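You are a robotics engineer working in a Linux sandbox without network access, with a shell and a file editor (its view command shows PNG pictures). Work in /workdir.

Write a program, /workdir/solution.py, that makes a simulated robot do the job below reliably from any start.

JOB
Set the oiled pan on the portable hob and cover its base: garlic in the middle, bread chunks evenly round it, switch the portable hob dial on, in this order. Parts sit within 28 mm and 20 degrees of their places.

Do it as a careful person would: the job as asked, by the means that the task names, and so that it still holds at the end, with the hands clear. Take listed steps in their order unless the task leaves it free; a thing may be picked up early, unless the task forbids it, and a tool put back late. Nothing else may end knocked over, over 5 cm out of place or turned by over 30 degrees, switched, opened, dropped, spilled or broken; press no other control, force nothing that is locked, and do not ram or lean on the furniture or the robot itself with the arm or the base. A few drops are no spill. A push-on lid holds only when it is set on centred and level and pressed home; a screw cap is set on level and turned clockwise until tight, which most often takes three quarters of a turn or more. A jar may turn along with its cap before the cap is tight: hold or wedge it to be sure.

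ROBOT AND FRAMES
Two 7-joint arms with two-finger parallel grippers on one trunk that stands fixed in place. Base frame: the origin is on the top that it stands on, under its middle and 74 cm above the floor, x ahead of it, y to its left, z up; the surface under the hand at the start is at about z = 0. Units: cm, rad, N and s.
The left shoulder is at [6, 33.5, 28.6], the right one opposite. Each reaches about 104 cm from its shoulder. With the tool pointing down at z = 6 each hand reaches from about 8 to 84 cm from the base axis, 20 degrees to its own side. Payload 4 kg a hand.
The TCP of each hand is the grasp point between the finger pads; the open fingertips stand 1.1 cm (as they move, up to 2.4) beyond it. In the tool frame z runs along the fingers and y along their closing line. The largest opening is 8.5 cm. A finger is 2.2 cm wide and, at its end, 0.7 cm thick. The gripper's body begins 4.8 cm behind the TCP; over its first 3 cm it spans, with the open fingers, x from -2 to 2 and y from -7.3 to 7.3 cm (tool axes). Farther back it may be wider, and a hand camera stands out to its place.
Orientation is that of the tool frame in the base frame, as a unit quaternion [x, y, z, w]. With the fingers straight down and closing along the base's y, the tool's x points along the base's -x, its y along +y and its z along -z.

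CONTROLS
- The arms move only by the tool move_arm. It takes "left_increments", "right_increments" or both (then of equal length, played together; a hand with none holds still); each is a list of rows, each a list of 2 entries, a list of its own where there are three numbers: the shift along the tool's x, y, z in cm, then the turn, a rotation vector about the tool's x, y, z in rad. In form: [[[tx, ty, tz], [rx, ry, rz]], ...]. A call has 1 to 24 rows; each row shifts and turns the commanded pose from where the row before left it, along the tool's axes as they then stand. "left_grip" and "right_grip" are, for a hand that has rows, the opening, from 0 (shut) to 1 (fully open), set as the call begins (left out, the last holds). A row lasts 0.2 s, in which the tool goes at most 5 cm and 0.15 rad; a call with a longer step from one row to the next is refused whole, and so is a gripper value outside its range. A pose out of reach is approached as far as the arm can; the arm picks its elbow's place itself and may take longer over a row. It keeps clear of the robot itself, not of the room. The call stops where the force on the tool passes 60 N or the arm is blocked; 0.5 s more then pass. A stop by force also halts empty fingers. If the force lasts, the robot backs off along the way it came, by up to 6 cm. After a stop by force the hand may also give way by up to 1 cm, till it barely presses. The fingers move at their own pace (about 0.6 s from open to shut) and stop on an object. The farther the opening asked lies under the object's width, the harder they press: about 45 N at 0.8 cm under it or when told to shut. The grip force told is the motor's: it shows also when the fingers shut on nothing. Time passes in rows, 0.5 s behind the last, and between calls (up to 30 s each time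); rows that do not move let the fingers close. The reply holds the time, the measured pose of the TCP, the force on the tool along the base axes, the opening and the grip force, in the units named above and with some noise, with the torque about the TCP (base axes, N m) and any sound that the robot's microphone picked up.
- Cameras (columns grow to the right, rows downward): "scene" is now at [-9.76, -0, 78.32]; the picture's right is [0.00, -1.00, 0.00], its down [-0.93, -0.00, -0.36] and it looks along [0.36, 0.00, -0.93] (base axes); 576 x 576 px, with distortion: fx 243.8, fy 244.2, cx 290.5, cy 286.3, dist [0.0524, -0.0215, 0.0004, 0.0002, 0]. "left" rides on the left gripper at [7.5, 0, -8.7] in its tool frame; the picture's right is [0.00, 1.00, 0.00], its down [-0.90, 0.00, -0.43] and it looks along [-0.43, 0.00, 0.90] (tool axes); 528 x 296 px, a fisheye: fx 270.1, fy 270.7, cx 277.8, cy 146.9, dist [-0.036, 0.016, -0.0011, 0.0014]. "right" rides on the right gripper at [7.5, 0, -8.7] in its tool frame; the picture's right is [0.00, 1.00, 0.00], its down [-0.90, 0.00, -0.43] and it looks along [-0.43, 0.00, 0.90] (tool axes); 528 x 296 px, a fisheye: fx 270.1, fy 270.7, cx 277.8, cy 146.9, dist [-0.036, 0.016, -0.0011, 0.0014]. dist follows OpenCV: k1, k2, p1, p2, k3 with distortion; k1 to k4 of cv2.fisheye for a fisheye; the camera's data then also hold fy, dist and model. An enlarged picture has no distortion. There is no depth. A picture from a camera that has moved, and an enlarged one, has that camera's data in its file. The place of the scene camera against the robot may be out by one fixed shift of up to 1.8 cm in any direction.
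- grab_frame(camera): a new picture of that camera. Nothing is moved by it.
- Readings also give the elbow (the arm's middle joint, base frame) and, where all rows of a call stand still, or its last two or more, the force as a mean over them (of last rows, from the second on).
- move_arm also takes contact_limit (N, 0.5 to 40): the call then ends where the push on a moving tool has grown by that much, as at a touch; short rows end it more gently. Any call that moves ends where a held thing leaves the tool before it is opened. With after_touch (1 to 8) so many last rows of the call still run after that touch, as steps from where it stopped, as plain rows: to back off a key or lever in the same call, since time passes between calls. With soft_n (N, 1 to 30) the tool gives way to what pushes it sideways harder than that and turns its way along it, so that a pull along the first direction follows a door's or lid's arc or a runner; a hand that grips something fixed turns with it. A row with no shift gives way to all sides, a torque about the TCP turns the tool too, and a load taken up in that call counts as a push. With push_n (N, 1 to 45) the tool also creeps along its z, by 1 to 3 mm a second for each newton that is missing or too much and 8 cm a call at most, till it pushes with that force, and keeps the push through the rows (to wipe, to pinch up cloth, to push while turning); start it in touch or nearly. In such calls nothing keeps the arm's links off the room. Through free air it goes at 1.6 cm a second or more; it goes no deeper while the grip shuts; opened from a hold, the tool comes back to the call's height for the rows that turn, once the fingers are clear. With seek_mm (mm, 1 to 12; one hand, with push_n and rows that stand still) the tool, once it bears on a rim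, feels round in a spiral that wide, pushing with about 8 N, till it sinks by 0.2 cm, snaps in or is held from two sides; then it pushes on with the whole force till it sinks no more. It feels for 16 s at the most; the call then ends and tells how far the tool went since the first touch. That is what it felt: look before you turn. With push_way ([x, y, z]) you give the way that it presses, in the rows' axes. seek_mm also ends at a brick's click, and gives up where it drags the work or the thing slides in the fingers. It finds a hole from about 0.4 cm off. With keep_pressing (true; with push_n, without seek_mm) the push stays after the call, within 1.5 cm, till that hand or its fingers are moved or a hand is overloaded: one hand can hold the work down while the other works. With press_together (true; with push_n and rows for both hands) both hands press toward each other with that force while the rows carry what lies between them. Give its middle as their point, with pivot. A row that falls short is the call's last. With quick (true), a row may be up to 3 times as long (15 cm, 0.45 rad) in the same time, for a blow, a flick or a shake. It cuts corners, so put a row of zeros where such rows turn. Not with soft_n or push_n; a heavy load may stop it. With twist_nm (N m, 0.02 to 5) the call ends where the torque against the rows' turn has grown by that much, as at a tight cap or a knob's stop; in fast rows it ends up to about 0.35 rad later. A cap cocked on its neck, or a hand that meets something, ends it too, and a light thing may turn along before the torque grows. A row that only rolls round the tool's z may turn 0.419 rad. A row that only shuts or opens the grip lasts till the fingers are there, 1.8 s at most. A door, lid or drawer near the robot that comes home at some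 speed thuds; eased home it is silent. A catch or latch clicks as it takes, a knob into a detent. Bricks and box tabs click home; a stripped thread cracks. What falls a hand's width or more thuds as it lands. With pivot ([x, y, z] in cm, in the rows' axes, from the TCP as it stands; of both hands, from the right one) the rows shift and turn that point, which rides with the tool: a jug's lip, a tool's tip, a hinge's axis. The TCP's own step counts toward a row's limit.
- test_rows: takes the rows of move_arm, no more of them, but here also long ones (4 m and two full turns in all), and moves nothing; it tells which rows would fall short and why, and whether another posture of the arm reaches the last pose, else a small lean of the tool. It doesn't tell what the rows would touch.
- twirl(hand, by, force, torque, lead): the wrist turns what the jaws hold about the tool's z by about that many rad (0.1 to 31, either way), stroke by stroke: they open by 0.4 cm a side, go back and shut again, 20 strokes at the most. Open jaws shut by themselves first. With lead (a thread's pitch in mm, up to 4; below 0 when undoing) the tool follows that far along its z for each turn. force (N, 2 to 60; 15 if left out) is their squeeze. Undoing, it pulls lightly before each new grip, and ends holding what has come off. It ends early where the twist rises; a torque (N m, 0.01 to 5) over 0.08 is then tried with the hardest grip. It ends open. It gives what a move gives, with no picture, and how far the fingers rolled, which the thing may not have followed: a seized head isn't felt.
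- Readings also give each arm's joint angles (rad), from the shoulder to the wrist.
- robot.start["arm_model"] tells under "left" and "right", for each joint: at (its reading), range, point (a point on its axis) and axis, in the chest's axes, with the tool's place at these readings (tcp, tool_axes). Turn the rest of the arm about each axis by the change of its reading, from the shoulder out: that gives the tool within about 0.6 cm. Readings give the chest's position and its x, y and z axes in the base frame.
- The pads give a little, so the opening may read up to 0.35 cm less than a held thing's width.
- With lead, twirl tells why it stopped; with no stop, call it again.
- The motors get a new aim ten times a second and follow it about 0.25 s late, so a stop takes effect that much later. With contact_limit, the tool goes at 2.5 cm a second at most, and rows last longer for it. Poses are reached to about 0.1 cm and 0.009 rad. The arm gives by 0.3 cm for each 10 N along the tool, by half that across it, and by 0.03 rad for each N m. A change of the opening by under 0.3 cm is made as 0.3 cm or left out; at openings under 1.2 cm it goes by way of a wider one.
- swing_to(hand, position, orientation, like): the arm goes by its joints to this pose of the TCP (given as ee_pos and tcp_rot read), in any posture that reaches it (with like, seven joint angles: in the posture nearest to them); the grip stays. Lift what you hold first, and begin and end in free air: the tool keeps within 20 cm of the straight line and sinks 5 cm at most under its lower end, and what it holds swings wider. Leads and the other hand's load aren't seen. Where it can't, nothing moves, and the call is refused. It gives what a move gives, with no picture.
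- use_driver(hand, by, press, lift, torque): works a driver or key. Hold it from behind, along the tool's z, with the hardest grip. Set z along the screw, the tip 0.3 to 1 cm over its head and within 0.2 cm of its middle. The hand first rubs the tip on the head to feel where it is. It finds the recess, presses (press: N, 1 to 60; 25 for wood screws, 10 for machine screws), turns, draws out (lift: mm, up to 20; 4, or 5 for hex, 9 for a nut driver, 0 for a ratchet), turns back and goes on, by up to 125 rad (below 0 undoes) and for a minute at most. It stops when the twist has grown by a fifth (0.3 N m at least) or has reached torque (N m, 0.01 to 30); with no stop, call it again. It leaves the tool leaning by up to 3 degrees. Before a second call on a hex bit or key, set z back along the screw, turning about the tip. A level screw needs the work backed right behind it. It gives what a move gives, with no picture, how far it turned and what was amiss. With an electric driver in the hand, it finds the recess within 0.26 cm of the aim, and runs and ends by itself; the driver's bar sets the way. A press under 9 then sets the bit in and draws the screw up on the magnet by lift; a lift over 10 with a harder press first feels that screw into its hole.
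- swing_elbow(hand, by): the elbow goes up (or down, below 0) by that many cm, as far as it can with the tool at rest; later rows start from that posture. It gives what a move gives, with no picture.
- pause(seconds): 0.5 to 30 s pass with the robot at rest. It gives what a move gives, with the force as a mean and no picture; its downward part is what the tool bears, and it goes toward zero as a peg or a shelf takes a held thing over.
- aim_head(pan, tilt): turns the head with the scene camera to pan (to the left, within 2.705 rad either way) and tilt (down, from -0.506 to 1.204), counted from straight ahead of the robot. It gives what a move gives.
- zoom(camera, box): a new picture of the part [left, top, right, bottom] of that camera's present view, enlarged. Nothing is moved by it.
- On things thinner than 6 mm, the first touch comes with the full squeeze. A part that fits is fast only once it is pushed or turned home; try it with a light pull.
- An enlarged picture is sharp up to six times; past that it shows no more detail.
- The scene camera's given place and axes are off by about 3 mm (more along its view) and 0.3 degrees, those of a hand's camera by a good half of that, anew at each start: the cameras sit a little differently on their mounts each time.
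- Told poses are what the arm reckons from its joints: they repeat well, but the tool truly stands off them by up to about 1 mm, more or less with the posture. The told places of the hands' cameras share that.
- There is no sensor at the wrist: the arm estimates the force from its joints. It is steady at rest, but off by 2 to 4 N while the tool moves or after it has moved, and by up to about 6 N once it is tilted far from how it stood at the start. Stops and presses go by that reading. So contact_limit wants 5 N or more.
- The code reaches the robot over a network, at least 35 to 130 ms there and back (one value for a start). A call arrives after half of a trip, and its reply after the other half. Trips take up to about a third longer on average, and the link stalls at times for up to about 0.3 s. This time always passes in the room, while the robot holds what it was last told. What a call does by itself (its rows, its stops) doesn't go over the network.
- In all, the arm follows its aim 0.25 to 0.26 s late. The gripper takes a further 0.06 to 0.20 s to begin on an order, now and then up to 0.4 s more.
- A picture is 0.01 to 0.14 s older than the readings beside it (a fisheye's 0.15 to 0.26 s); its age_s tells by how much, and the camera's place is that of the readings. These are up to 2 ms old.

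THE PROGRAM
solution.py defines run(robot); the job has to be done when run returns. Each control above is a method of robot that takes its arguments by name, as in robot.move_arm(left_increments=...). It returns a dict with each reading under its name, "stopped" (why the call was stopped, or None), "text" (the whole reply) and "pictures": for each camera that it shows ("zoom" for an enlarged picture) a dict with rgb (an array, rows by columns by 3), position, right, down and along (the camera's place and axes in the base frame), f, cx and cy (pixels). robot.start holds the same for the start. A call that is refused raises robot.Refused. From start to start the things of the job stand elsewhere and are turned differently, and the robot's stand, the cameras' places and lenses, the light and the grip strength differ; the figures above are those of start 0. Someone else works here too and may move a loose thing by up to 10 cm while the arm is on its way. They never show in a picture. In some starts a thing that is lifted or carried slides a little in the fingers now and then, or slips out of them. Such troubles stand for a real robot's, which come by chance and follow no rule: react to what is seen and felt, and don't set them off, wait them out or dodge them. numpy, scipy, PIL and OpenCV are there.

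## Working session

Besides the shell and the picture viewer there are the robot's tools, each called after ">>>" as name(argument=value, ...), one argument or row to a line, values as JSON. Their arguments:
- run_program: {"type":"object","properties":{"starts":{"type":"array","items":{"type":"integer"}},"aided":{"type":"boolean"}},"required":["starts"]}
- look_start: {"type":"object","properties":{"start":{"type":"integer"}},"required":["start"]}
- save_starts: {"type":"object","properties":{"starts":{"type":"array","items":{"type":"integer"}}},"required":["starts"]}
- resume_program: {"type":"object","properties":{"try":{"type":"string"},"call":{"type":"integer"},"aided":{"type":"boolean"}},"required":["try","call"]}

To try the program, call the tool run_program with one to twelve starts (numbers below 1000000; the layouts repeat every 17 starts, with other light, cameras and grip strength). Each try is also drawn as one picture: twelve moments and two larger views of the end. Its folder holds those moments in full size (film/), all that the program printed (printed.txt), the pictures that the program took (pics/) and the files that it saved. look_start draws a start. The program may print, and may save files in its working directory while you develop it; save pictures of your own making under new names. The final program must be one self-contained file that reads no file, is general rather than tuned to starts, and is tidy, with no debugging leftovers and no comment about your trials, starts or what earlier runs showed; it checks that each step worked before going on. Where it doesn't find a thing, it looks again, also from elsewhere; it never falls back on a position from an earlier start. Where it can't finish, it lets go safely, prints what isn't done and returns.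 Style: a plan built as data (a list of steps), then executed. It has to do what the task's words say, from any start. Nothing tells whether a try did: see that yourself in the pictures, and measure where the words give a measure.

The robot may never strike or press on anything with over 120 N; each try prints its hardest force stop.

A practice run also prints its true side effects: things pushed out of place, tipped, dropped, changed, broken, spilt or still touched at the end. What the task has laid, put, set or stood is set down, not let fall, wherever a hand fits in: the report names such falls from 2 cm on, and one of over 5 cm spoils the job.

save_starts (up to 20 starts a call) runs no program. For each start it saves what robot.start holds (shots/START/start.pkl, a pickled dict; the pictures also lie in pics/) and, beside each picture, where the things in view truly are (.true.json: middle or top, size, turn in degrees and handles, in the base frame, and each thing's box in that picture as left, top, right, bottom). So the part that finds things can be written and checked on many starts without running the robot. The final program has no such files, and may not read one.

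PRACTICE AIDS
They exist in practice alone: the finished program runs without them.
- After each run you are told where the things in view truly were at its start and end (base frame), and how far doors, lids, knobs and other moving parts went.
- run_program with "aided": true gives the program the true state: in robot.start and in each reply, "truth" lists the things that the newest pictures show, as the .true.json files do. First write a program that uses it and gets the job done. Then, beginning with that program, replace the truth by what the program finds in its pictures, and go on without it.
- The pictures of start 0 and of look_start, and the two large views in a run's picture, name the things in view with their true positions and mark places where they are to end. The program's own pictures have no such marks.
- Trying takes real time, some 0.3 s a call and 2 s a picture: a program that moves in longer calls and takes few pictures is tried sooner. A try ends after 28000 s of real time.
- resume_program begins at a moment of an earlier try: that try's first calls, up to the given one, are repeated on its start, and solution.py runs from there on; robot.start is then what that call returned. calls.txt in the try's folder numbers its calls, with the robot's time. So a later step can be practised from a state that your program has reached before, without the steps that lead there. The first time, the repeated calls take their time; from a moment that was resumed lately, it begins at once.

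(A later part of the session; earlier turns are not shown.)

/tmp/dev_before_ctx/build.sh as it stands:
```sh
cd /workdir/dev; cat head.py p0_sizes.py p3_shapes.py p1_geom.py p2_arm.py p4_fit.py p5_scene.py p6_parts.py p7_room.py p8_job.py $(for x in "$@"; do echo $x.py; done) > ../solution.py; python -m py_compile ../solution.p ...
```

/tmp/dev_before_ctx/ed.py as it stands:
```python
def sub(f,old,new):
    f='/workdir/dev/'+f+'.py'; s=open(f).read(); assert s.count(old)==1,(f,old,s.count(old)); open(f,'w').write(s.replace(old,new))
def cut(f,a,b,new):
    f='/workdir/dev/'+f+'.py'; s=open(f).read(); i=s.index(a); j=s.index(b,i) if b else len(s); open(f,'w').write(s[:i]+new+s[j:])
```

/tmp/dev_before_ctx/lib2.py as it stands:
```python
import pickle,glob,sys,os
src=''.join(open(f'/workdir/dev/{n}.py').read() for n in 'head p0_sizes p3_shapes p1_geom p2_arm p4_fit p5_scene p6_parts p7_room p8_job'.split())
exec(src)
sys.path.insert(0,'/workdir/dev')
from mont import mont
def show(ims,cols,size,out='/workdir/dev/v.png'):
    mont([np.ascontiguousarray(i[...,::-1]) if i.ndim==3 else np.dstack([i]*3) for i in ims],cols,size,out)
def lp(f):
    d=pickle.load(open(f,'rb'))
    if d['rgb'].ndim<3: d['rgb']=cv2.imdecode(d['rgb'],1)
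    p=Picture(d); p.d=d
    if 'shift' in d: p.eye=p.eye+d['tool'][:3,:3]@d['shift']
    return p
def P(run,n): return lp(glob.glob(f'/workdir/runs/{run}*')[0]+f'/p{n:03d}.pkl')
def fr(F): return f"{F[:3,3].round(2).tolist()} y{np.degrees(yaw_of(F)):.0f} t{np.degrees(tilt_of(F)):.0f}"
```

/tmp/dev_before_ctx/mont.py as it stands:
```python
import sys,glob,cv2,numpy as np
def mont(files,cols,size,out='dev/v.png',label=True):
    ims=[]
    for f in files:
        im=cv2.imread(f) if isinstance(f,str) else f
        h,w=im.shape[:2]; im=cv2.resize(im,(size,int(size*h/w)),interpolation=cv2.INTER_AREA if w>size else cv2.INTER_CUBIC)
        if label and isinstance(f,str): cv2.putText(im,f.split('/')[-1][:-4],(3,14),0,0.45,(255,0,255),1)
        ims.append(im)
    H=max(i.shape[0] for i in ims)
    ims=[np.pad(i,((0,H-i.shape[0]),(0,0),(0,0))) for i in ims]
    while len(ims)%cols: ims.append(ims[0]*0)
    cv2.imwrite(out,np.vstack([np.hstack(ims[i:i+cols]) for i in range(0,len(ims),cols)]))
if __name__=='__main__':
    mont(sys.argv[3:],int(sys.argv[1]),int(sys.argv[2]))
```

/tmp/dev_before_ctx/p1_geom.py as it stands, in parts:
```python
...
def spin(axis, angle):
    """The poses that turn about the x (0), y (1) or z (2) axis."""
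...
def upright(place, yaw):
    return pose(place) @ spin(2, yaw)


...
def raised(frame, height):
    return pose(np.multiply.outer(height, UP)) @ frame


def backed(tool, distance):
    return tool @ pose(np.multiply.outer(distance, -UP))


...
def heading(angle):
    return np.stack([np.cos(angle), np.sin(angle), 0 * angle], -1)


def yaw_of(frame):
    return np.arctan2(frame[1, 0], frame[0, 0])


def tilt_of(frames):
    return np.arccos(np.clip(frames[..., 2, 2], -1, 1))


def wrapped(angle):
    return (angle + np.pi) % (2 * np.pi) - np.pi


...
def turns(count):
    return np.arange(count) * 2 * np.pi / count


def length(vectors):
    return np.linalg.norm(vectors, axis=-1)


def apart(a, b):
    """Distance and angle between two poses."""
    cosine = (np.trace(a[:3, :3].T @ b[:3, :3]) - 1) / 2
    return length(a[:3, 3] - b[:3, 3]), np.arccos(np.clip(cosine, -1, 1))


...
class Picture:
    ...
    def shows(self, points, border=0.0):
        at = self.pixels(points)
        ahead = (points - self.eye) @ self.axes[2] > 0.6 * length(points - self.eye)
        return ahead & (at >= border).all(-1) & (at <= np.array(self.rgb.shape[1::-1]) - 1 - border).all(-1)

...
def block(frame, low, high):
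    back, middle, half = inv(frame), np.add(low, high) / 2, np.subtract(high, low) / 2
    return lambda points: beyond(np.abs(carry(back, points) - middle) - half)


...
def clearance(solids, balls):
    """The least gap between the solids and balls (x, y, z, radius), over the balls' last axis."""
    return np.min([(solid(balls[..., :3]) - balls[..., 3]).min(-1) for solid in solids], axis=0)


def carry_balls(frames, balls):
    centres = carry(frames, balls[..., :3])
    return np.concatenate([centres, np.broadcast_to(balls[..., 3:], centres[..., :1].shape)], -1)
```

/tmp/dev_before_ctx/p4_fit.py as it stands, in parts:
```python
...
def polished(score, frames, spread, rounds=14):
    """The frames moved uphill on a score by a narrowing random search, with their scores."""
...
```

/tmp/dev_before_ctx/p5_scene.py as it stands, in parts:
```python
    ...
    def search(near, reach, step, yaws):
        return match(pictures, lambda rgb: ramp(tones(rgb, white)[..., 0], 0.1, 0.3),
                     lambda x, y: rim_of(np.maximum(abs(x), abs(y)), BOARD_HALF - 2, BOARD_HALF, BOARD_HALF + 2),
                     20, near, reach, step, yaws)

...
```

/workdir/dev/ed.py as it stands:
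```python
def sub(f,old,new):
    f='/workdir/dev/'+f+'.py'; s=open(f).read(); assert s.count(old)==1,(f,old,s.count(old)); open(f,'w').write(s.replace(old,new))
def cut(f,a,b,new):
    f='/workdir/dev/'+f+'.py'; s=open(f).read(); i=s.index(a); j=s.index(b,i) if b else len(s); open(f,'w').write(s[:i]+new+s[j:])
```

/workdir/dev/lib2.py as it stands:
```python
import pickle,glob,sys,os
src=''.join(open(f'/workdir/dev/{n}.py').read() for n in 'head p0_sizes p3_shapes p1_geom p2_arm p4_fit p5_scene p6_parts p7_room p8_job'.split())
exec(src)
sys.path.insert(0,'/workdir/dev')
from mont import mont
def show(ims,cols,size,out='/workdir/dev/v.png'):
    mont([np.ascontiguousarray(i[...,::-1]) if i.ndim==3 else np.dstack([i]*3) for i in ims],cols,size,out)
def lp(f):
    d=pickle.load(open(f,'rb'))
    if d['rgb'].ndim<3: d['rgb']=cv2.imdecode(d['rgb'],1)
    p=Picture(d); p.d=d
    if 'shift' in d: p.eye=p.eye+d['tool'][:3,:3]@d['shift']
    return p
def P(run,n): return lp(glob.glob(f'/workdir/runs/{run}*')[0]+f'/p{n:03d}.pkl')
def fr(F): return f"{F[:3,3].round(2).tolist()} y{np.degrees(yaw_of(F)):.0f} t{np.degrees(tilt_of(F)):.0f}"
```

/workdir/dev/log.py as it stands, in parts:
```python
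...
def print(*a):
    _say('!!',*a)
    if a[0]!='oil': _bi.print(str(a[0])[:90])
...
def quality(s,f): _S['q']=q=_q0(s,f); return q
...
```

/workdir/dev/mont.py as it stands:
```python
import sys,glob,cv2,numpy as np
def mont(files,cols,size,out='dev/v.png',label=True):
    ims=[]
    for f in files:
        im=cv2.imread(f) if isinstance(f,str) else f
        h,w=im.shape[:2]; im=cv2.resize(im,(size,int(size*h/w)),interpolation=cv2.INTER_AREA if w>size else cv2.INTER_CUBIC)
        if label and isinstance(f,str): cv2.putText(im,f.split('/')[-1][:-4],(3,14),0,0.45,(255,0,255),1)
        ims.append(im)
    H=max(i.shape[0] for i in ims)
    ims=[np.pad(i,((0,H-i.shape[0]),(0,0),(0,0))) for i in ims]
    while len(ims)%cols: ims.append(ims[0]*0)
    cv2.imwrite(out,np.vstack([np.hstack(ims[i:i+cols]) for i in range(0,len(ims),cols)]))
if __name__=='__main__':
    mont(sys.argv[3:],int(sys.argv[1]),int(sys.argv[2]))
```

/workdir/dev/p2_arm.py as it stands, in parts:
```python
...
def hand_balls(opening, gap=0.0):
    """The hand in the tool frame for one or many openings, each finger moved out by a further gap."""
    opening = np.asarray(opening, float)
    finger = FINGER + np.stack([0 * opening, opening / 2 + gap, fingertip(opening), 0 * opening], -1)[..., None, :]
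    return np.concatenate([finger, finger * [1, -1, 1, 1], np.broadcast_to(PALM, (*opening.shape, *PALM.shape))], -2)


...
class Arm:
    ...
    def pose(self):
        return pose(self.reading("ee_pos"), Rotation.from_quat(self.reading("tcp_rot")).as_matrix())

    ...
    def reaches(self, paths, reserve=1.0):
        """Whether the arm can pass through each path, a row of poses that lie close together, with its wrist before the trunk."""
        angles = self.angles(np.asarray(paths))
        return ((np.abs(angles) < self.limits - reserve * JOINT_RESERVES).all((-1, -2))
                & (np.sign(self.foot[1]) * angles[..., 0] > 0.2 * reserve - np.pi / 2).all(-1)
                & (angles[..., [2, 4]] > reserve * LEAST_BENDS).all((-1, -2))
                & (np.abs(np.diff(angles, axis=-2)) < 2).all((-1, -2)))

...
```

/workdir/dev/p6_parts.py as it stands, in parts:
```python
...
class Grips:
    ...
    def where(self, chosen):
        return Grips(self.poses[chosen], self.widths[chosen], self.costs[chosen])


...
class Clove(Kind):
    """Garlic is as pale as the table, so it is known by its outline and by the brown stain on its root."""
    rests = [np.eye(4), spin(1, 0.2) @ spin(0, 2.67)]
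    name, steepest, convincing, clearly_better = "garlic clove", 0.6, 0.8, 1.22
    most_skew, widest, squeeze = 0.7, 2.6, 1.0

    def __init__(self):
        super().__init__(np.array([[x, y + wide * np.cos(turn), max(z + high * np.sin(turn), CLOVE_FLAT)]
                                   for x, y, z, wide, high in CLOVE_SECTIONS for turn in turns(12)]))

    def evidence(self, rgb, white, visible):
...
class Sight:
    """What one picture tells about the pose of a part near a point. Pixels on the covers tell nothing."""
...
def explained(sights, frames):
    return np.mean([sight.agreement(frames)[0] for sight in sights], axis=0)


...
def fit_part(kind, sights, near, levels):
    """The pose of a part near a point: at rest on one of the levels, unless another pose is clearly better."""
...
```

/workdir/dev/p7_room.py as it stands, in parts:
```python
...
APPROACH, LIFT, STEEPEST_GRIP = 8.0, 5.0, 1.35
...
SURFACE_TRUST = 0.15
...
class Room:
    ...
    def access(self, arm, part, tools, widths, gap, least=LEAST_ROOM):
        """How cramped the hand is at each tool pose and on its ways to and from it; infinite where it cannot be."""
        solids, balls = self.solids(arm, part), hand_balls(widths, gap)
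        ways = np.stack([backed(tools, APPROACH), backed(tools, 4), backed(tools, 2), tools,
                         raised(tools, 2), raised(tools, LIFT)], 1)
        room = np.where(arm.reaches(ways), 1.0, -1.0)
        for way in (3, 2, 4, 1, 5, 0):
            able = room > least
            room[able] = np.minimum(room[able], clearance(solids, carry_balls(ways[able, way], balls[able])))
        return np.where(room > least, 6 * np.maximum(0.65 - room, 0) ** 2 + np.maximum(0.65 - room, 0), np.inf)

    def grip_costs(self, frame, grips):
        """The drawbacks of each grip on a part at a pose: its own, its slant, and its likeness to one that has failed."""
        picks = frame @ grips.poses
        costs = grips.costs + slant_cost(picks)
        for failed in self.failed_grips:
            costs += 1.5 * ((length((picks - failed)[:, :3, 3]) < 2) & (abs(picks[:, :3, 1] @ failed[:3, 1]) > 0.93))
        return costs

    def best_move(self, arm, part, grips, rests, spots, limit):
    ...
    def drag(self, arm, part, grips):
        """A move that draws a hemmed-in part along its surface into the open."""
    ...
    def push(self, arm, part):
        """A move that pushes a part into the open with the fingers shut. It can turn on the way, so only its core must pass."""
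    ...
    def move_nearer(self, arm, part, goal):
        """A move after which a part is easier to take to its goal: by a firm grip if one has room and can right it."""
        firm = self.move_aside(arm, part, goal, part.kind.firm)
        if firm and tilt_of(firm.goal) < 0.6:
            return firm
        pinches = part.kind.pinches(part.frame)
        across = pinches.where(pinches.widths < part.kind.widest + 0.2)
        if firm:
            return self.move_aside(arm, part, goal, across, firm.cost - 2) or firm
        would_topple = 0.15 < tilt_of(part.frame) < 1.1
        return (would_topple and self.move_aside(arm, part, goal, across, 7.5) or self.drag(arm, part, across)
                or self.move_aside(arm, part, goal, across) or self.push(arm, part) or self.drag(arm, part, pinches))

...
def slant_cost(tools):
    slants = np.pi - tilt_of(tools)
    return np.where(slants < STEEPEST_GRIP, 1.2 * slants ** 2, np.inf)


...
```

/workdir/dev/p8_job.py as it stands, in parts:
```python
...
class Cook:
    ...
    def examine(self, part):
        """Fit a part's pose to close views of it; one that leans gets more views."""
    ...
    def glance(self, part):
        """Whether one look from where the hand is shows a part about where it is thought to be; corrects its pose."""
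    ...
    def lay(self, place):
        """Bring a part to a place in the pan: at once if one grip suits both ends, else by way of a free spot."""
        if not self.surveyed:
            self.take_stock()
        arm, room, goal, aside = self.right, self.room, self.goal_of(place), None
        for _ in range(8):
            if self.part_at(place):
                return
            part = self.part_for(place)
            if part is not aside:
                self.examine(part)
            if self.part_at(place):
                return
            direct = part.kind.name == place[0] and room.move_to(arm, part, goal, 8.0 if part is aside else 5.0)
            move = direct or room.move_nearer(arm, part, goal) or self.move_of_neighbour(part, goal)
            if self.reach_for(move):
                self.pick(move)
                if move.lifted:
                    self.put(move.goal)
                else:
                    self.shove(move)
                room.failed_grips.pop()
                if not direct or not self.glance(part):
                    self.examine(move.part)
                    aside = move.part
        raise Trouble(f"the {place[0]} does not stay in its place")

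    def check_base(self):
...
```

```bash
cd /workdir && cut -c1-230 runs/042_start37/log.txt | grep -v "!!     " | head -90; grep -h "posture\|swing_to" runs/042_*/log.txt | awk '$1!~/^\[(1|2)?[0-9]\]/' | head -20
```

```text
[13] swing_to left
[21] swing_to right
[34] look_at_dial [23.91, 7.18, 7.3] y44 t0 shift [0. 0. 0.] TRUE [23.8, 6.9, 6.3] yNone tNone 
[41] posture right move_arm [0.164, 0.833, -1.33, 1.585, 0.586, 1.286, 1.194]
[44] look_at_dial [23.61, 6.76, 7.3] y44 t0 shift [0. 0. 0.] TRUE [23.8, 6.9, 6.3] yNone tNone 
[60] survey (24s) shift [-0.05  0.25 -0.01] hob [38.76, 13.47, 5.2] y0 t0 board [35.0, -14.85, 1.6] y0 t0 leaflet [52.4, -14.5, 0.0] y0 t27 call 30
[100] measure_pan [39.53, 42.28, 0.0] y138 t0 TRUE [34.5, 46.7, 3.3] y-133.0 t0 
[117] STOP row 10 (left hand): the held thing left the tool
[121] lower_pan [39.55, 41.22, 0.0] y137 t0 
[121] !! set the pan on the hob: the left arm ended 30.6 cm and 0.31 rad short (stopped in row 10 (left hand): the held thing left the tool; the commanded pose is now the measured one)
[137] measure_pan [38.09, 44.93, 0.0] y104 t0 TRUE [36.4, 51.2, 3.3] y-167.0 t0 
[168] lower_pan [38.84, 13.5, 5.2] y120 t0 
[185] measure_pan [38.76, 13.47, 5.2] y120 t0 TRUE [35.5, 18.8, 8.5] y-150.0 t0 
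[191] measure_pan [38.76, 13.47, 5.2] y120 t0 TRUE [35.5, 18.8, 8.5] y-150.0 t0 
[212] survey (2s) shift [-0.05  0.25 -0.01] hob [38.76, 13.47, 5.2] y0 t0 board [35.0, -14.85, 1.6] y0 t0 leaflet [52.4, -14.5, 0.0] y0 t27 call 102
[242] examine [23.04, -1.14, 0.93] y177 t151 q0.97 p44 TRUE [23.1, -1.2, 0.8] y176.0 t151 (4s)
[277] glance False [23.04, -1.14, 0.93] y177 t151 q0.70 p45 TRUE [23.1, -1.2, 0.8] y176.0 t151 
[303] examine [23.01, -1.13, 0.9] y178 t151 q0.97 p49 TRUE [23.1, -1.2, 0.8] y176.0 t151 
[313] pick cost 3.5 w0.30 gap 0 slant 7 3.00>3.01/0.0 0.30>0.24/0.0 DRAG goal [17.04, -1.14, 0.93] y177 t151 call 132 
[341] examine [18.4, -1.91, 0.87] y-176 t151 q1.11 p53 TRUE [18.5, -1.9, 0.8] y-176.0 t151 (4s)
[359] glance True [18.32, -1.99, 0.87] y-179 t151 q0.96 p54 TRUE [18.5, -1.9, 0.8] y-176.0 t151 
[380] pick cost 14.7 w2.70 gap 0.7 slant 13 2.65>2.69/0.1 2.10>2.21/2.8 goal [41.0, -22.5, 2.71] y169 t80 call 162 
[384] STOP row 19 (right hand): the held thing left the tool
[384] !! lay a garlic clove in place 0: the right arm ended 9.5 cm and 0.46 rad short (stopped in row 19 (right hand): the held thing left the tool; the commanded pose is now the measured one)
[384] holds False F0.1 [34.09, -15.77, 9.46] y-176 t92 TRUE [28.6, -10.4, 2.6] y-161.0 t100 
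[399] measure_pan [38.76, 13.47, 5.2] y120 t0 TRUE [35.5, 18.8, 8.5] y-150.0 t0 
[419] survey (24s) shift [-0.05  0.25 -0.01] hob [38.76, 13.47, 5.2] y0 t0 board [35.0, -14.85, 1.6] y0 t0 leaflet [52.4, -14.5, 0.0] y0 t27 call 191
[458] examine [28.48, -10.39, 2.8] y-162 t94 q1.20 p73 TRUE [28.6, -10.4, 2.6] y-161.0 t100 
[480] glance True [28.53, -10.37, 2.8] y-162 t94 q1.28 p74 TRUE [28.6, -10.4, 2.6] y-161.0 t100 
[498] pick cost 6.7 w1.87 gap 0.7 slant 27 2.04>2.08/0.0 1.49>1.57/2.8 goal [41.0, -22.5, 2.76] y-133 t40 call 217 
[513] holds False F0.1 [40.97, -22.45, 7.86] y-133 t40 TRUE [28.5, -10.3, 2.6] y-159.0 t100 
[513] !! lay a garlic clove in place 0: the garlic clove has slipped
[513] holds False F0.1 [40.97, -22.45, 7.86] y-133 t40 TRUE [28.5, -10.3, 2.6] y-159.0 t100 
[531] measure_pan [38.76, 13.47, 5.2] y120 t0 TRUE [35.5, 18.8, 8.5] y-150.0 t0 
[552] survey (2s) shift [-0.05  0.25 -0.01] hob [38.76, 13.47, 5.2] y0 t0 board [35.0, -14.8, 1.6] y0 t0 leaflet [52.4, -14.5, 0.0] y0 t27 call 251
[568] examine [28.36, -10.2, 2.81] y-160 t94 q1.21 p94 TRUE [28.5, -10.3, 2.6] y-159.0 t100 (4s)
[586] glance True [28.43, -10.22, 2.81] y-157 t94 q0.87 p95 TRUE [28.5, -10.3, 2.6] y-159.0 t100 
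[595] pick cost 9.0 w1.71 gap 0.7 slant 41 3.11>3.07/0.0 1.56>1.76/4.5 goal [41.0, -22.5, 3.09] y-144 t56 call 267 
[599] holds True F4.3 [41.03, -22.52, 8.17] y-144 t56 TRUE [41.1, -22.7, 8.1] y-147.0 t60 
[621] examine [42.63, -23.77, 2.4] y-155 t150 q1.14 p99 TRUE [42.8, -24.0, 2.4] y-155.0 t142 
[645] glance True [42.65, -23.83, 2.4] y-157 t150 q0.92 p100 TRUE [42.8, -24.0, 2.4] y-155.0 t142 
[654] pick cost 15.1 w1.78 gap 0.35 slant 28 2.48>2.48/0.1 1.63>1.63/1.9 goal [41.0, -22.5, 2.71] y-128 t80 call 291 
[669] holds False F0.0 [40.97, -22.49, 7.83] y-128 t80 TRUE [42.8, -23.9, 2.4] y-157.0 t142 
[669] !! lay a garlic clove in place 0: the garlic clove has slipped
[669] holds False F0.0 [40.97, -22.49, 7.83] y-128 t80 TRUE [42.8, -23.9, 2.4] y-157.0 t142 
[684] measure_pan [38.76, 13.47, 5.2] y120 t0 TRUE [35.5, 18.8, 8.5] y-150.0 t0 
[704] survey (2s) shift [-0.05  0.25 -0.01] hob [38.76, 13.47, 5.2] y0 t0 board [35.0, -14.85, 1.6] y0 t0 leaflet [52.4, -14.5, 0.0] y0 t27 call 324
[720] examine [42.66, -23.84, 2.56] y-159 t160 q1.26 p120 TRUE [42.8, -23.9, 2.4] y-157.0 t142 
[743] glance True [42.76, -23.82, 2.56] y-157 t160 q1.33 p121 TRUE [42.8, -23.9, 2.4] y-157.0 t142 
[755] pick cost 15.1 w2.58 gap 0.7 slant 34 2.83>2.85/0.1 2.28>2.37/2.6 goal [41.0, -22.5, 3.22] y170 t96 call 345 
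[759] holds True F3.2 [40.97, -22.45, 8.28] y170 t96 TRUE [41.0, -22.6, 8.4] y166.0 t87 
[782] examine [42.11, -23.93, 2.52] y164 t171 q1.11 p125 TRUE [42.2, -24.0, 2.4] y163.0 t142 
[799] glance True [42.09, -23.87, 2.52] y158 t171 q1.08 p126 TRUE [42.2, -24.0, 2.4] y163.0 t142 
[817] STOP row 3 (right hand): the held thing left the tool
[823] !! lay a garlic clove in place 0: the fingers found no garlic clove
[839] measure_pan [38.76, 13.47, 5.2] y120 t0 TRUE [35.5, 18.8, 8.5] y-150.0 t0 
[859] survey (2s) shift [-0.05  0.25 -0.01] hob [38.76, 13.47, 5.2] y0 t0 board [35.0, -14.85, 1.6] y0 t0 leaflet [52.4, -14.5, 0.0] y0 t27 call 406
[875] examine [42.87, -23.85, 2.51] y-160 t151 q0.98 p144 TRUE [42.9, -24.0, 2.4] y-159.0 t142 
[891] glance True [42.71, -24.04, 2.51] y-157 t151 q0.95 p145 TRUE [42.9, -24.0, 2.4] y-159.0 t142 
[912] !! lay a garlic clove in place 0: the fingers found no garlic clove
[925] measure_pan [38.76, 13.47, 5.2] y120 t0 TRUE [35.5, 18.8, 8.5] y-150.0 t0 
[945] survey (2s) shift [-0.05  0.25 -0.01] hob [38.76, 13.47, 5.2] y0 t0 board [35.0, -14.85, 1.6] y0 t0 leaflet [52.4, -14.5, 0.0] y0 t27 call 459
[961] examine [42.53, -24.06, 2.58] y-155 t155 q1.26 p163 TRUE [42.6, -24.1, 2.4] y-154.0 t142 
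[980] glance True [42.59, -24.05, 2.58] y-153 t155 q1.15 p164 TRUE [42.6, -24.1, 2.4] y-154.0 t142 
[1000] !! lay a garlic clove in place 0: the fingers found no garlic clove
[1015] measure_pan [38.76, 13.47, 5.2] y120 t0 TRUE [35.5, 18.8, 8.5] y-150.0 t0 
[1035] survey (2s) shift [-0.05  0.25 -0.01] hob [38.76, 13.47, 5.2] y0 t0 board [35.0, -14.85, 1.6] y0 t0 leaflet [52.4, -14.5, 0.0] y0 t27 call 510
[1051] examine [42.7, -23.5, 2.6] y-125 t155 q1.28 p182 TRUE [42.8, -23.6, 2.4] y-125.0 t142 (4s)
[1072] glance True [42.7, -23.55, 2.6] y-125 t155 q1.25 p183 TRUE [42.8, -23.6, 2.4] y-125.0 t142 
[1093] pick cost 12.5 w2.60 gap 0.7 slant 51 2.40>2.37/0.0 1.85>1.92/2.0 goal [41.0, -22.5, 3.22] y-18 t64 call 536 
[1103] holds True F0.8 [40.96, -22.46, 8.29] y-18 t64 TRUE [40.9, -22.3, 8.1] y-21.0 t64 
[1120] examine [41.73, -22.93, 2.55] y-27 t0 q1.30 p185 TRUE [41.8, -23.0, 2.5] y-27.0 t0 
[1129] glance True [41.72, -22.94, 2.55] y-27 t0 q1.28 p186 TRUE [41.8, -23.0, 2.5] y-27.0 t0 
[1139] pick cost 2.8 w2.26 gap 0.7 slant 0 3.66>3.71/0.1 2.11>2.21/2.1 goal [38.76, 13.47, 6.55] y-90 t0 call 559 
[1146] holds True F2.0 [38.93, 13.47, 11.67] y-90 t0 TRUE [39.0, 13.4, 11.6] y-90.0 t0 
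[1154] glance True [38.7, 13.5, 6.65] y-89 t0 q1.31 p187 TRUE [38.8, 13.4, 6.6] y-89.0 t0 
[1171] examine [49.59, -7.8, 2.05] y5 t31 q0.92 p191 TRUE [49.7, -8.0, 2.0] y6.0 t34 
[1185] glance True [49.63, -7.81, 2.05] y2 t31 q0.89 p192 TRUE [49.7, -8.0, 2.0] y6.0 t34 
[1197] pick cost 2.6 w3.67 gap 0.7 slant 16 3.92>3.97/0.0 3.37>3.39/1.1 goal [44.31, 13.47, 7.2] y-0 t0 call 589 
[1203] holds True F0.8 [44.38, 13.41, 12.29] y0 t0 TRUE [44.5, 13.3, 12.2] y3.0 t3 
[1211] glance True [44.38, 13.41, 7.2] y0 t0 q0.90 p193 TRUE [44.5, 13.3, 7.2] y2.0 t0 
[1223] examine [34.95, -22.63, 3.14] y-6 t0 q0.91 p195 TRUE [35.0, -22.8, 3.1] y-4.0 t0 
[1233] glance True [34.87, -22.64, 3.14] y-3 t0 q0.91 p196 TRUE [35.0, -22.8, 3.1] y-4.0 t0 
[1242] pick cost 2.1 w3.67 gap 0.7 slant 15 5.07>5.09/0.0 3.52>3.52/0.9 goal [38.76, 19.02, 7.2] y90 t0 call 611 
[1250] holds True F0.6 [38.81, 18.96, 12.17] y90 t0 TRUE [39.0, 19.1, 12.1] y90.0 t0 
[1258] glance True [38.89, 19.15, 7.24] y90 t0 q0.94 p197 TRUE [38.9, 19.2, 7.2] y91.0 t0 
[1270] examine [32.05, -29.39, 1.54] y-68 t0 q0.92 p199 TRUE [32.1, -29.5, 1.5] y-66.0 t0 
[1282] glance False [32.05, -29.39, 1.54] y-68 t0 q0.60 p200 TRUE [32.1, -29.5, 1.5] y-66.0 t0 
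[1292] examine [32.07, -29.39, 1.57] y-68 t0 q0.94 p202 TRUE [32.1, -29.5, 1.5] y-66.0 t0 
[1314] pick cost 2.9 w3.67 gap 0.7 slant 30 3.92>3.92/0.1 3.37>3.23/1.8 goal [33.21, 13.47, 7.2] y180 t0 call 643 
[38] posture right move_arm [-0.014, 0.771, -1.403, 1.751, 0.565, 1.225, 1.014]
[40] posture right move_arm [-0.042, 0.827, -1.463, 1.745, 0.607, 1.253, 1.136]
[37] posture right move_arm [-0.164, 0.639, -1.342, 1.855, 0.426, 1.143, 1.143]
[39] posture right move_arm [-0.195, 0.681, -1.391, 1.852, 0.461, 1.161, 1.272]
[39] posture right move_arm [-0.009, 0.78, -1.403, 1.74, 0.567, 1.241, 1.011]
[40] posture right move_arm [-0.033, 0.819, -1.449, 1.74, 0.599, 1.255, 1.143]
[41] posture right move_arm [0.164, 0.833, -1.33, 1.585, 0.586, 1.286, 1.194]
```

```bash
cd /workdir && grep "survey" runs/042_start25/log.txt | head -4 | cut -c1-200; grep "!!     " runs/042_start25/log.txt | sed -n '3p' | cut -c1-300; grep -h "survey" runs/0[34]*/log.txt | sed -E 's/.*board (\[[^]]*\] y[-0-9]*).*/\1/' | sort | uniq -c | sort -rn | head -30; rm -f dev/v.png; cat > /tmp/a.py <<'E'
exec(open('/workdir/dev/lib2.py').read())
ims=[]
for n in (23,43,44,63):
    p=P('042_start25',n); print(n,fr(p.d['tool']),p.d['opening']); ims.append(p.rgb)
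show(ims,4,380)
E
OMP_NUM_THREADS=1 python /tmp/a.py
```

```text
[60] survey (24s) shift [-0.08 -0.08 -0.01] hob [38.85, 13.41, 5.2] y0 t0 board [35.0, -15.15, 1.6] y0 t0 leaflet [52.8, -15.25, 0.0] y0 t27 call 30
[248] survey (30s) shift [-0.08 -0.08 -0.01] hob [38.85, 13.41, 5.2] y0 t0 board [35.0, -15.0, 1.6] y0 t0 leaflet [52.8, -15.25, 0.0] y0 t27 call 119
[352] survey (2s) shift [-0.08 -0.08 -0.01] hob [38.85, 13.41, 5.2] y0 t0 board [35.0, -15.0, 1.6] y0 t0 leaflet [52.8, -15.25, 0.0] y0 t27 call 163
[425] survey (2s) shift [-0.08 -0.08 -0.01] hob [38.85, 13.41, 5.2] y0 t0 board [35.0, -15.0, 1.6] y0 t0 leaflet [52.8, -15.25, 0.0] y0 t27 call 206
[352] !!     b[18.8, 0.7, 1.5]y79 | b[42.7, -14.9, 3.2]y92 | b[20.2, -17.0, 1.6]y98 | b[24.1, -9.2, 3.2]y-60 | b[50.4, -8.7, 2.4]y-170 t166 | b[35.2, -7.4, 3.2]y-7 | b[32.3, -31.2, 1.4]y34 | b[37.8, -29.1, 1.6]y21 | g[21.1, -25.6, 0.9]y40
     23 [35.85, -19.15, 1.6] y4
     14 [35.0, -15.0, 1.6] y0
     14 [35.0, -14.85, 1.6] y0
      7 [35.0, -14.8, 1.6] y0
      4 [36.85, -14.8, 1.6] y-1
      3 [35.85, -19.35, 1.6] y4
      3 [35.0, -15.15, 1.6] y0
      2 [37.5, -18.35, 1.6] y3
      2 [37.35, -18.65, 1.6] y86
      2 [37.0, -23.15, 1.6] y7
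      2 [36.35, -30.35, 1.6] y0
      2 [36.15, -20.0, 1.6] y-2
      2 [36.15, -19.85, 1.6] y-2
      2 [35.2, -20.0, 1.6] y0
      1 [37.5, -18.5, 1.6] y86
      1 [37.5, -18.5, 1.6] y3
      1 [37.35, -18.5, 1.6] y86
      1 [37.15, -29.3, 1.6] y0
      1 [37.15, -29.0, 1.6] y0
      1 [37.0, -23.35, 1.6] y7
      1 [36.8, -14.85, 1.6] y-1
      1 [36.65, -15.35, 1.6] y0
      1 [36.65, -15.35, 1.6] y-1
      1 [36.5, -15.5, 1.6] y-1
      1 [36.5, -15.35, 1.6] y0
      1 [36.35, -30.15, 1.6] y0
      1 [35.85, -19.5, 1.6] y3
      1 [35.85, -19.3, 1.6] y4
      1 [35.5, -22.5, 1.6] y3
      1 [35.35, -22.65, 1.6] y3
23 [25.17, -22.71, 10.35] y-177 t153 4.16
43 [21.77, -21.61, 15.87] y80 t160 8.51
44 [25.45, -23.51, 9.8] y25 t150 3.63
63 [25.46, -23.56, 9.76] y25 t150 3.73
```

View /workdir/dev/v.png

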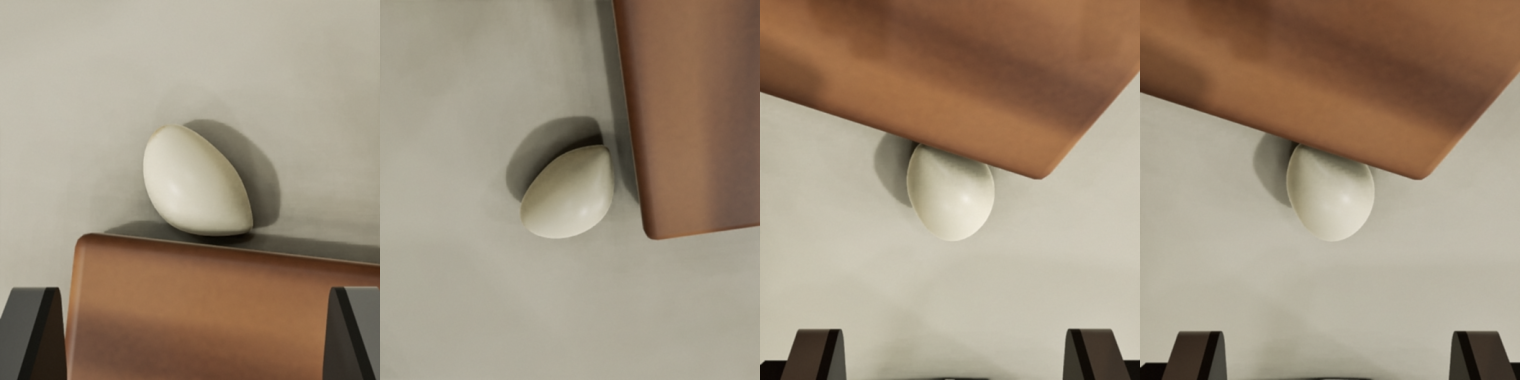

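```bash
cd /workdir && cat > /tmp/a.py <<'E'
exec(open('/workdir/dev/lib2.py').read())
p=P('042_start25',44); T=backed(p.d['tool'],-8); board=upright((35,-15.05,1.6),0)
for top in (-SURFACE_TRUST,0):
  S=[block(board,(-12,-12,-1.6),(12,12,top))]
  print([(d,round(float(clearance(S,carry_balls(backed(T,d),hand_balls(2.26,.7)))),2)) for d in (0,.25,.5,.75,1,1.25,1.4,1.75,2,4)])
K=Clove(); tot={}
inst=[('038_start20',76),('038_start20',53)]+[('042_start37',n) for n in (99,120,125,144,163,182,53,44)]
for run,n in inst:
    pics=[P(run,m) for m in range(n-3,n+1)]; t=[t for t in pics[-1].d['truth'] if t['name']=='garlic clove'][0]
    near=np.array(t['centre'])+[0,0,.1]; S=[Sight(K,q,q.d['white'],near) for q in pics]
    sc=[]
    for phi in turns(24):
        R=pose((0,0,0),Rotation.from_rotvec(np.radians(180-t['tilt'])*heading(phi)).as_matrix())@spin(0,np.pi)
        F=upright(near,np.radians(t['yaw'])-yaw_of(R))@R
        _,s=polished(lambda f:explained(S,f),np.array([F]*2),[.15,.15,.1,0,0,0]); sc.append(s.max())
    sc=np.array(sc); print(run,n,t['tilt'],t['yaw'],'best phi',15*np.argsort(-sc)[:4],sc.max().round(2)); tot.setdefault(t['tilt'],[]).append(sc)
for k,v in tot.items(): print(k,np.mean(v,0).round(2))
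R=K.rests[1]; print(Rotation.from_matrix((R@spin(0,np.pi))[:3,:3]).as_rotvec(degrees=True))
E
OMP_NUM_THREADS=1 python /tmp/a.py
```

```text
[(0, 0.2), (0.25, 0.09), (0.5, 0.02), (0.75, 0.24), (1, 0.17), (1.25, 0.06), (1.4, -0.01), (1.75, 0.29), (2, 0.51), (4, 2.24)]
[(0, 0.2), (0.25, 0.09), (0.5, -0.02), (0.75, 0.09), (1, 0.17), (1.25, 0.06), (1.4, -0.01), (1.75, 0.14), (2, 0.36), (4, 2.09)]
038_start20 76 142 164.0 best phi [345   0 330 180] 1.22
038_start20 53 159 -8.0 best phi [210 330 195 315] 1.09
042_start37 99 142 -155.0 best phi [345   0 180 195] 1.19
042_start37 120 142 -157.0 best phi [345   0 180 195] 1.21
042_start37 125 142 163.0 best phi [345   0 330  15] 1.16
042_start37 144 142 -159.0 best phi [345   0 180 195] 1.21
042_start37 163 142 -154.0 best phi [345   0 180 195] 1.19
042_start37 182 142 -125.0 best phi [345   0 180 195] 1.23
042_start37 53 151 -176.0 best phi [150 165 135  30] 1.12
042_start37 44 151 176.0 best phi [150 165  30  15] 0.95
142 [1.18 1.03 0.9  0.8  0.72 0.67 0.63 0.65 0.7  0.78 0.91 1.02 1.09 1.07
 0.98 0.89 0.81 0.75 0.72 0.74 0.8  0.91 1.05 1.2 ]
159 [0.95 0.86 0.83 0.81 0.78 0.77 0.76 0.78 0.79 0.81 0.84 0.91 0.99 1.08
 1.09 1.04 0.98 0.94 0.94 0.95 0.99 1.05 1.09 1.04]
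151 [0.88 0.93 0.96 0.91 0.87 0.82 0.8  0.81 0.86 0.95 1.04 1.01 0.92 0.85
 0.78 0.74 0.7  0.67 0.67 0.66 0.69 0.73 0.78 0.84]
[-26.9294693   11.24570798   2.70195947]
```

```bash
cd /workdir && cat > /tmp/e.py <<'E'
exec(open('/workdir/dev/ed.py').read())
sub('p6_parts','rests = [np.eye(4), spin(1, 0.2) @ spin(0, 2.67)]','rests = [np.eye(4), spin(1, 0.2) @ spin(0, 2.67), spin(1, -0.12) @ spin(0, -2.49)]')
sub('p7_room','''        ways = np.stack([backed(tools, APPROACH), backed(tools, 4), backed(tools, 2), tools,
                         raised(tools, 2), raised(tools, LIFT)], 1)
        room = np.where(arm.reaches(ways), 1.0, -1.0)
        for way in (3, 2, 4, 1, 5, 0):
''','''        ways = np.stack([backed(tools, back) for back in (APPROACH, 4, 1.4, 0.5, 0)] + [raised(tools, up) for up in (2, LIFT)], 1)
        room = np.where(arm.reaches(ways), 1.0, -1.0)
        for way in (4, 2, 3, 5, 1, 6, 0):
''')
sub('p7_room','''        """The drawbacks of each grip on a part at a pose: its own, its slant, and its likeness to one that has failed."""
        picks = frame @ grips.poses
        costs = grips.costs + slant_cost(picks)
        for failed in self.failed_grips:
            costs += 1.5 * ((length((picks - failed)[:, :3, 3]) < 2) & (abs(picks[:, :3, 1] @ failed[:3, 1]) > 0.93))
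        return costs
''','''        """The drawbacks of each grip on a part at a pose: its own, its slant, and how often one like it has failed."""
        picks = frame @ grips.poses
        failures = sum((length((picks - failed)[:, :3, 3]) < 2) & (abs(picks[:, :3, 1] @ failed[:3, 1]) > 0.93)
                       for failed in self.failed_grips)
        return grips.costs + slant_cost(picks) + (5.0 ** failures - 1) / 2

    def forget_failed_grips(self):
        """The latest grip has worked, so those that failed near it no longer count."""
        self.failed_grips = [tool for tool in self.failed_grips if apart(tool, self.failed_grips[-1])[0] > 4]
''')
sub('p7_room','''        if firm and tilt_of(firm.goal) < 0.6:
            return firm
''','''        if firm and tilt_of(firm.goal) < 0.6:
            return firm if firm.cost < 12 else self.drag(arm, part, part.kind.firm) or self.push(arm, part) or firm
''')
sub('p8_job','''                room.failed_grips.pop()
                if not direct or not self.glance(part):
                    self.examine(move.part)
                    aside = move.part
''','''                if not direct or not self.glance(part):
                    self.examine(move.part)
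                    aside = move.part
                room.forget_failed_grips()
''')
E
python /tmp/e.py; cat > dev/g7.py <<'E'
"""Garlic fits on all logged examine views: python dev/g7.py glob"""
exec(open('/workdir/dev/lib2.py').read())
import re
K=Clove(); res=[]
for run in sorted(glob.glob('/workdir/runs/'+sys.argv[1])):
    if not os.path.exists(run+'/log.txt'): continue
    last=None
    for l in open(run+'/log.txt'):
        m=re.search(r'examine (\[.*?\]) .* p(\d+) TRUE (\[.*?\]) y(\S+) t(\d+)',l)
        if not m: continue
        n=int(m[2]); c=eval(m[3]); p=lp(f'{run}/p{n:03d}.pkl')
        if not any(t['name']=='garlic clove' and t['centre']==c for t in p.d['truth'] or []) or c==last: continue
        last=c; pics=[p]
        while len(pics)<4:
            q=lp(f'{run}/p{n-len(pics):03d}.pkl')
            if 'examine' not in q.d['who'] or not q.shows(np.array(c),100): break
            pics.insert(0,q)
        near=np.array(eval(m[1])); lv=[min((0,1.6,5.7),key=lambda z:abs(z+.9-c[2]))]; out=[]
        for k in sorted({2,len(pics)}):
            S=[Sight(K,q,q.d['white'],near) for q in pics[:k]]; F=fit_part(K,S,near,lv)
            out.append(f"dy{np.degrees(wrapped(yaw_of(F)-np.radians(float(m[4])))):.0f} t{np.degrees(tilt_of(F)):.0f} q{quality(S,F):.2f}")
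        print(run[-10:],n,'T',m[5],'|',' ; '.join(out),flush=True)
E
export OMP_NUM_THREADS=1; (python dev/g7.py '03[4-8]*' > /tmp/s1.txt 2>&1 & python dev/g7.py '042*' > /tmp/s2.txt 2>&1; wait; cat /tmp/s1.txt /tmp/s2.txt)
```

```text
34_start19 22 T 0 | dy1 t0 q1.26
34_start20 24 T 151 | dy2 t151 q0.97 ; dy1 t151 q0.95
34_start20 63 T 151 | dy1 t151 q1.10 ; dy1 t151 q1.05
34_start20 68 T 159 | dy-2 t142 q1.05 ; dy-0 t142 q0.96
34_start20 89 T 0 | dy-100 t151 q0.41 ; dy-100 t151 q0.41
34_start24 22 T 0 | dy-2 t0 q1.03
34_start24 39 T 0 | dy1 t0 q1.24
34_start24 60 T 91 | dy0 t94 q0.91 ; dy-2 t87 q0.90
34_start29 22 T 0 | dy1 t0 q1.20
36_start24 36 T 91 | dy-0 t87 q0.96 ; dy-1 t84 q0.88
37_start24 22 T 91 | dy-1 t91 q0.93 ; dy-2 t87 q0.92
37_start24 91 T 94 | dy-11 t119 q0.87 ; dy-2 t83 q0.87
37_start24 114 T 105 | dy-3 t97 q0.91 ; dy-2 t98 q0.93
37_start24 137 T 108 | dy-2 t106 q0.90 ; dy0 t105 q0.92
37_start24 160 T 151 | dy2 t151 q0.99 ; dy-0 t151 q0.94
37_start24 165 T 151 | dy0 t151 q1.02 ; dy0 t151 q1.04
38_start18 22 T 0 | dy1 t0 q1.15
38_start20 24 T 151 | dy1 t151 q0.96 ; dy1 t151 q0.95
38_start20 29 T 151 | dy0 t151 q1.07 ; dy-0 t151 q0.99
38_start20 48 T 151 | dy-0 t151 q0.98 ; dy0 t151 q1.07
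38_start20 53 T 159 | dy-2 t151 q1.01 ; dy-1 t142 q0.95
38_start20 76 T 142 | dy0 t142 q1.21 ; dy-0 t142 q1.19
38_start21 22 T 0 | dy1 t0 q0.99
38_start21 53 T 0 | dy1 t0 q1.09
38_start22 22 T 0 | dy0 t0 q1.00
38_start23 22 T 0 | dy1 t0 q1.28
38_start26 28 T 0 | dy2 t0 q1.10
38_start26 31 T 0 | dy1 t0 q1.03
42_start25 22 T 0 | dy2 t0 q1.12
42_start25 43 T 0 | dy2 t0 q1.07
42_start27 22 T 0 | dy0 t0 q1.29
42_start27 41 T 0 | dy1 t0 q1.31
42_start27 44 T 0 | dy-0 t0 q1.29
42_start28 22 T 0 | dy1 t0 q1.19
42_start31 22 T 0 | dy1 t0 q1.20
42_start33 22 T 0 | dy1 t0 q1.22
42_start37 44 T 151 | dy2 t151 q1.00 ; dy1 t151 q0.96
42_start37 53 T 151 | dy0 t151 q1.08 ; dy-0 t151 q1.12
42_start37 73 T 100 | dy1 t91 q1.24 ; dy0 t92 q1.20
42_start37 94 T 100 | dy-0 t91 q1.24 ; dy-1 t94 q1.21
42_start37 99 T 142 | dy1 t142 q1.19 ; dy1 t142 q1.17
42_start37 120 T 142 | dy-0 t142 q1.18 ; dy0 t142 q1.20
42_start37 125 T 142 | dy1 t142 q1.22 ; dy-0 t142 q1.15
42_start37 144 T 142 | dy-0 t142 q1.20 ; dy-0 t142 q1.21
42_start37 163 T 142 | dy-1 t142 q1.19 ; dy0 t142 q1.18
42_start37 182 T 142 | dy1 t142 q1.28 ; dy0 t142 q1.21
42_start37 185 T 0 | dy-0 t0 q1.30
```

```bash
cd /workdir && cat > /tmp/e.py <<'E'
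exec(open('/workdir/dev/ed.py').read())
sub('p7_room','''        if firm and tilt_of(firm.goal) < 0.6:
            return firm if firm.cost < 12 else self.drag(arm, part, part.kind.firm) or self.push(arm, part) or firm
''','''        if firm and tilt_of(firm.goal) < 0.6 and firm.cost < 12:
            return firm
''')
E
python /tmp/e.py
cut -c1-170 dev/p3_shapes.py | awk 'NR<14 || NR%4==0'; cat dev/p4_fit.py; sh dev/build.sh; awk 'length>125{n++} length>135{m++} END{print n,m}' solution.py; python -m pyflakes solution.py 2>&1 | head
```

```text
# A bread chunk in its own frame: the corners of its hull, and the rims of its crust and of its cut underside.
CHUNK_HULL = np.array([
    [-2.34, 0.62, -1.5], [2.11, -1.42, -1.49], [1.29, -1.9, -1.48], [-1.82, -1, -1.44], [1.28, 1.39, -1.38],
    [2.33, -1, -1.24], [2.23, -1.46, -1.21], [-0.06, 1.74, -1.18], [-2.29, -0.7, -0.87], [-1.47, -1.74, -0.86],
    [0.93, 1.77, -0.53], [-2.19, 0.48, -0.5], [-0.06, -1.9, 0.04], [1.79, 0.98, 0.15], [-1.76, -1.25, 0.33],
    [2.35, -0.9, 0.71], [0.79, -1.53, 0.77], [1.56, 0.58, 0.92], [-0.88, 1.72, 1.02], [1.83, -0.74, 1.15],
    [-1.14, -1.08, 1.17], [-0.51, -1.31, 1.19], [-0.37, 1.61, 1.22], [-0.89, 1.69, 1.5]])
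CHUNK_CRUST = np.array([
    [-1.07, 1.62, 1.14], [-0.15, 1.62, 0.89], [1.58, 0.99, 0.54], [1.77, 0.09, 0.8], [2.15, -0.78, 0.59],
    [1.16, -1.11, 0.89], [0.17, -1.28, 1.16], [-0.08, -1.04, 1.21], [-0.87, -0.81, 1.33]])
CHUNK_CUT = np.array([
    [-2.23, 0.68, -1.5], [-0.57, -0.99, -1.5], [0.18, -1.3, -1.5], [0.31, -0.6, -1.5], [0.02, 0.43, -1.5],
# The garlic clove as oval sections (x, y, z, half width, half height) from root to tip, and its flat underside.
    [1.02, 0.13, -0.12, 0.78, 0.7], [1.4, 0.2, -0.13, 0.45, 0.42], [1.74, 0.31, -0.1, 0.1, 0.07]])
# How bread looks. Each row is a unit that weighs the eight traits of a pixel, adds a bias and, where the sum is
    [-9.54, 2.03, -2.33, -19.31, 11.85, -0.5, 1.68, -0.06, -2.46, -0.05, -3.75, -1.1],
    [-9.21, 2.05, 2.5, -22.45, 6.64, -2.15, -0.44, -0.33, 0.9, -1.23, -3.11, -2.03],
    [-9.32, -13.94, -0.3, 8.97, 15.52, 0.4, -0.81, -0.81, -0.58, -1.07, 0.88, -4.65],
    [-0.51, 0.16, 0.53, 1.21, -1.26, -1.17, 5.71, -11.35, 0.37, -1.55, -1.66, -0.62],
    [2.94, -11.3, -0.26, 3.39, -1.66, 0.02, -0.74, 0.51, 4.57, 0.62, -1.99, 0.51],
    [-2.47, 0.54, -0.1, 1.65, -0.89, 0.05, 7.99, -1.76, 1.03, 0.59, -0.21, 1.31],


# ------------------------------------------------------------------ fitting shapes to pictures

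def blurred(image, width):
    return cv2.GaussianBlur(image, (0, 0), width)


def tones(rgb, white=0.0):
    """Redness, yellowness and brightness on a log scale, counted from those of the table."""
    red, green, blue = np.moveaxis(np.log(rgb.astype(np.float32) + 8), -1, 0)
    return np.stack([red - green, green - blue, green], -1) - np.float32(white)


def slopes(image):
    return cv2.Sobel(image, -1, 1, 0) / 8, cv2.Sobel(image, -1, 0, 1) / 8


def traits(rgb, white):
    """For each pixel its tones, near and wide, and how rough the picture is in its smoothest direction."""
    tone = tones(rgb, white)
    across, down = slopes(np.sqrt(rgb[..., 1].astype(np.float32)))
    rough = []
    for width in (1.0, 2.5):
        a, b, c = (blurred(product, width) for product in (across * across, down * down, across * down))
        rough.append(np.log((a + b) / 2 - np.hypot((a - b) / 2, c) + 1e-3) / 8 + 0.5)
    return np.dstack([blurred(tone, 0.6), blurred(tone, 2.5), *rough])


def bread_shares(rgb, white):
    """For each pixel the chances that it shows background, crumb, crust or the cut underside of a chunk."""
    hidden = np.maximum(traits(rgb, white) @ BREAD_NET[:, :8].T + BREAD_NET[:, 8], 0)
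    odds = np.exp(np.clip(hidden @ BREAD_NET[:, 9:], -30, 30))
    odds = np.dstack([np.ones_like(odds[..., 0]), odds])
    return odds / odds.sum(-1, keepdims=True)


def outline(pixels):
    """The convex outlines of many sets of pixels."""
    ways = heading(np.arange(32) * np.pi / 16)[:, :2]
    return np.take_along_axis(pixels, np.argmax(ways @ np.swapaxes(pixels, 1, 2), axis=2)[..., None], axis=1)


def along_edges(image, polygons):
    """The image's mean on each edge of many polygons, and the edges."""
    edges = np.roll(polygons, -1, 1) - polygons
    at = (polygons[:, :, None] + edges[:, :, None] * [[1 / 6], [1 / 2], [5 / 6]]).astype(np.float32)
    values = cv2.remap(image, at.reshape(len(at), -1, 2), None, cv2.INTER_LINEAR, borderMode=cv2.BORDER_REPLICATE)
    return values.reshape(*at.shape[:3], *image.shape[2:]).mean(2), edges


def row_sums(image):
    """Running sums along the rows, by which an image is summed over a polygon from its edges alone."""
    image = image.astype(np.float32)
    image[[0, -1]] = image[:, [0, -1]] = 0
    return np.cumsum(image, axis=1) - image / 2


def enclosed(sums, polygons):
    """An image's sum within each polygon, and the polygon's area; both are negative for one seen from behind."""
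    values, edges = along_edges(sums, polygons)
    return (values * edges[..., 1]).sum(1), ((polygons[..., 0] + edges[..., 0] / 2) * edges[..., 1]).sum(1)


def peaks(image, spacing, least, count):
    """The pixels (column, row) of an image's highest summits."""
    tops = (image > least) & (image == cv2.dilate(image, np.ones((2 * int(spacing) + 1,) * 2)))
    return np.argwhere(tops)[np.argsort(-image[tops])[:count], ::-1]


def jittered(frames, steps):
    """Each frame shifted and turned about its own origin by each of its steps."""
    turns = Rotation.from_rotvec(steps[..., 3:].reshape(-1, 3)).as_matrix().reshape(*steps.shape[:2], 3, 3)
    result = np.repeat(frames[:, None], steps.shape[1], axis=1)
    result[..., :3, :3] = turns @ result[..., :3, :3]
    result[..., :3, 3] += steps[..., :3]
    return result


def polished(score, frames, spread, rounds=14):
    """The frames moved uphill on a score by a narrowing random search, with their scores."""
    random = np.random.default_rng(0)
    for narrow in 0.82 ** np.arange(rounds):
        steps = random.normal(size=(len(frames), 48, 6)) * narrow * np.array(spread)
        ranks = np.argsort(-score(jittered(frames, steps).reshape(-1, 4, 4)).reshape(len(frames), -1))
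        frames = jittered(frames, np.take_along_axis(steps, ranks[:, :6, None], 1).mean(1, keepdims=True))[:, 0]
    return frames, score(frames)


def edge_field(rgb):
    """For each pixel the doubled direction of the edge through it; faint and stark edges count nearly alike."""
    across, down = slopes(blurred(np.sqrt(rgb.astype(np.float32)), 0.8))
    energy = (across ** 2 + down ** 2).sum(-1)
    field = np.dstack([(down ** 2 - across ** 2).sum(-1), -2 * (across * down).sum(-1)])
    return blurred(field / (0.4 * energy + 0.8 * blurred(energy, 3) + 0.01)[..., None], 1.5) * 1.4


def unlike_garlic(rgb, white):
    """How much each pixel is too colourful, too dark or too rough to be garlic."""
    red, yellow, bright, *_, rough, _ = np.moveaxis(traits(rgb, white), -1, 0)
    return np.clip(np.max([abs(red) / 0.1 - 1.5, abs(yellow) / 0.15 - 2, -2 * bright - 3.4, 6 * rough], axis=0), 0, 1)


def edge_support(field, polygons):
    """The share of each polygon's rim that runs along edges."""
    values, edges = along_edges(field, polygons)
    x, y, size = edges[..., 0], edges[..., 1], length(edges) + 1e-9
    return ((values[..., 0] * (x * x - y * y) + values[..., 1] * 2 * x * y) / size).sum(1) / size.sum(1)
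1744 ../solution.py
33 7
python3.13: No module named pyflakes
```

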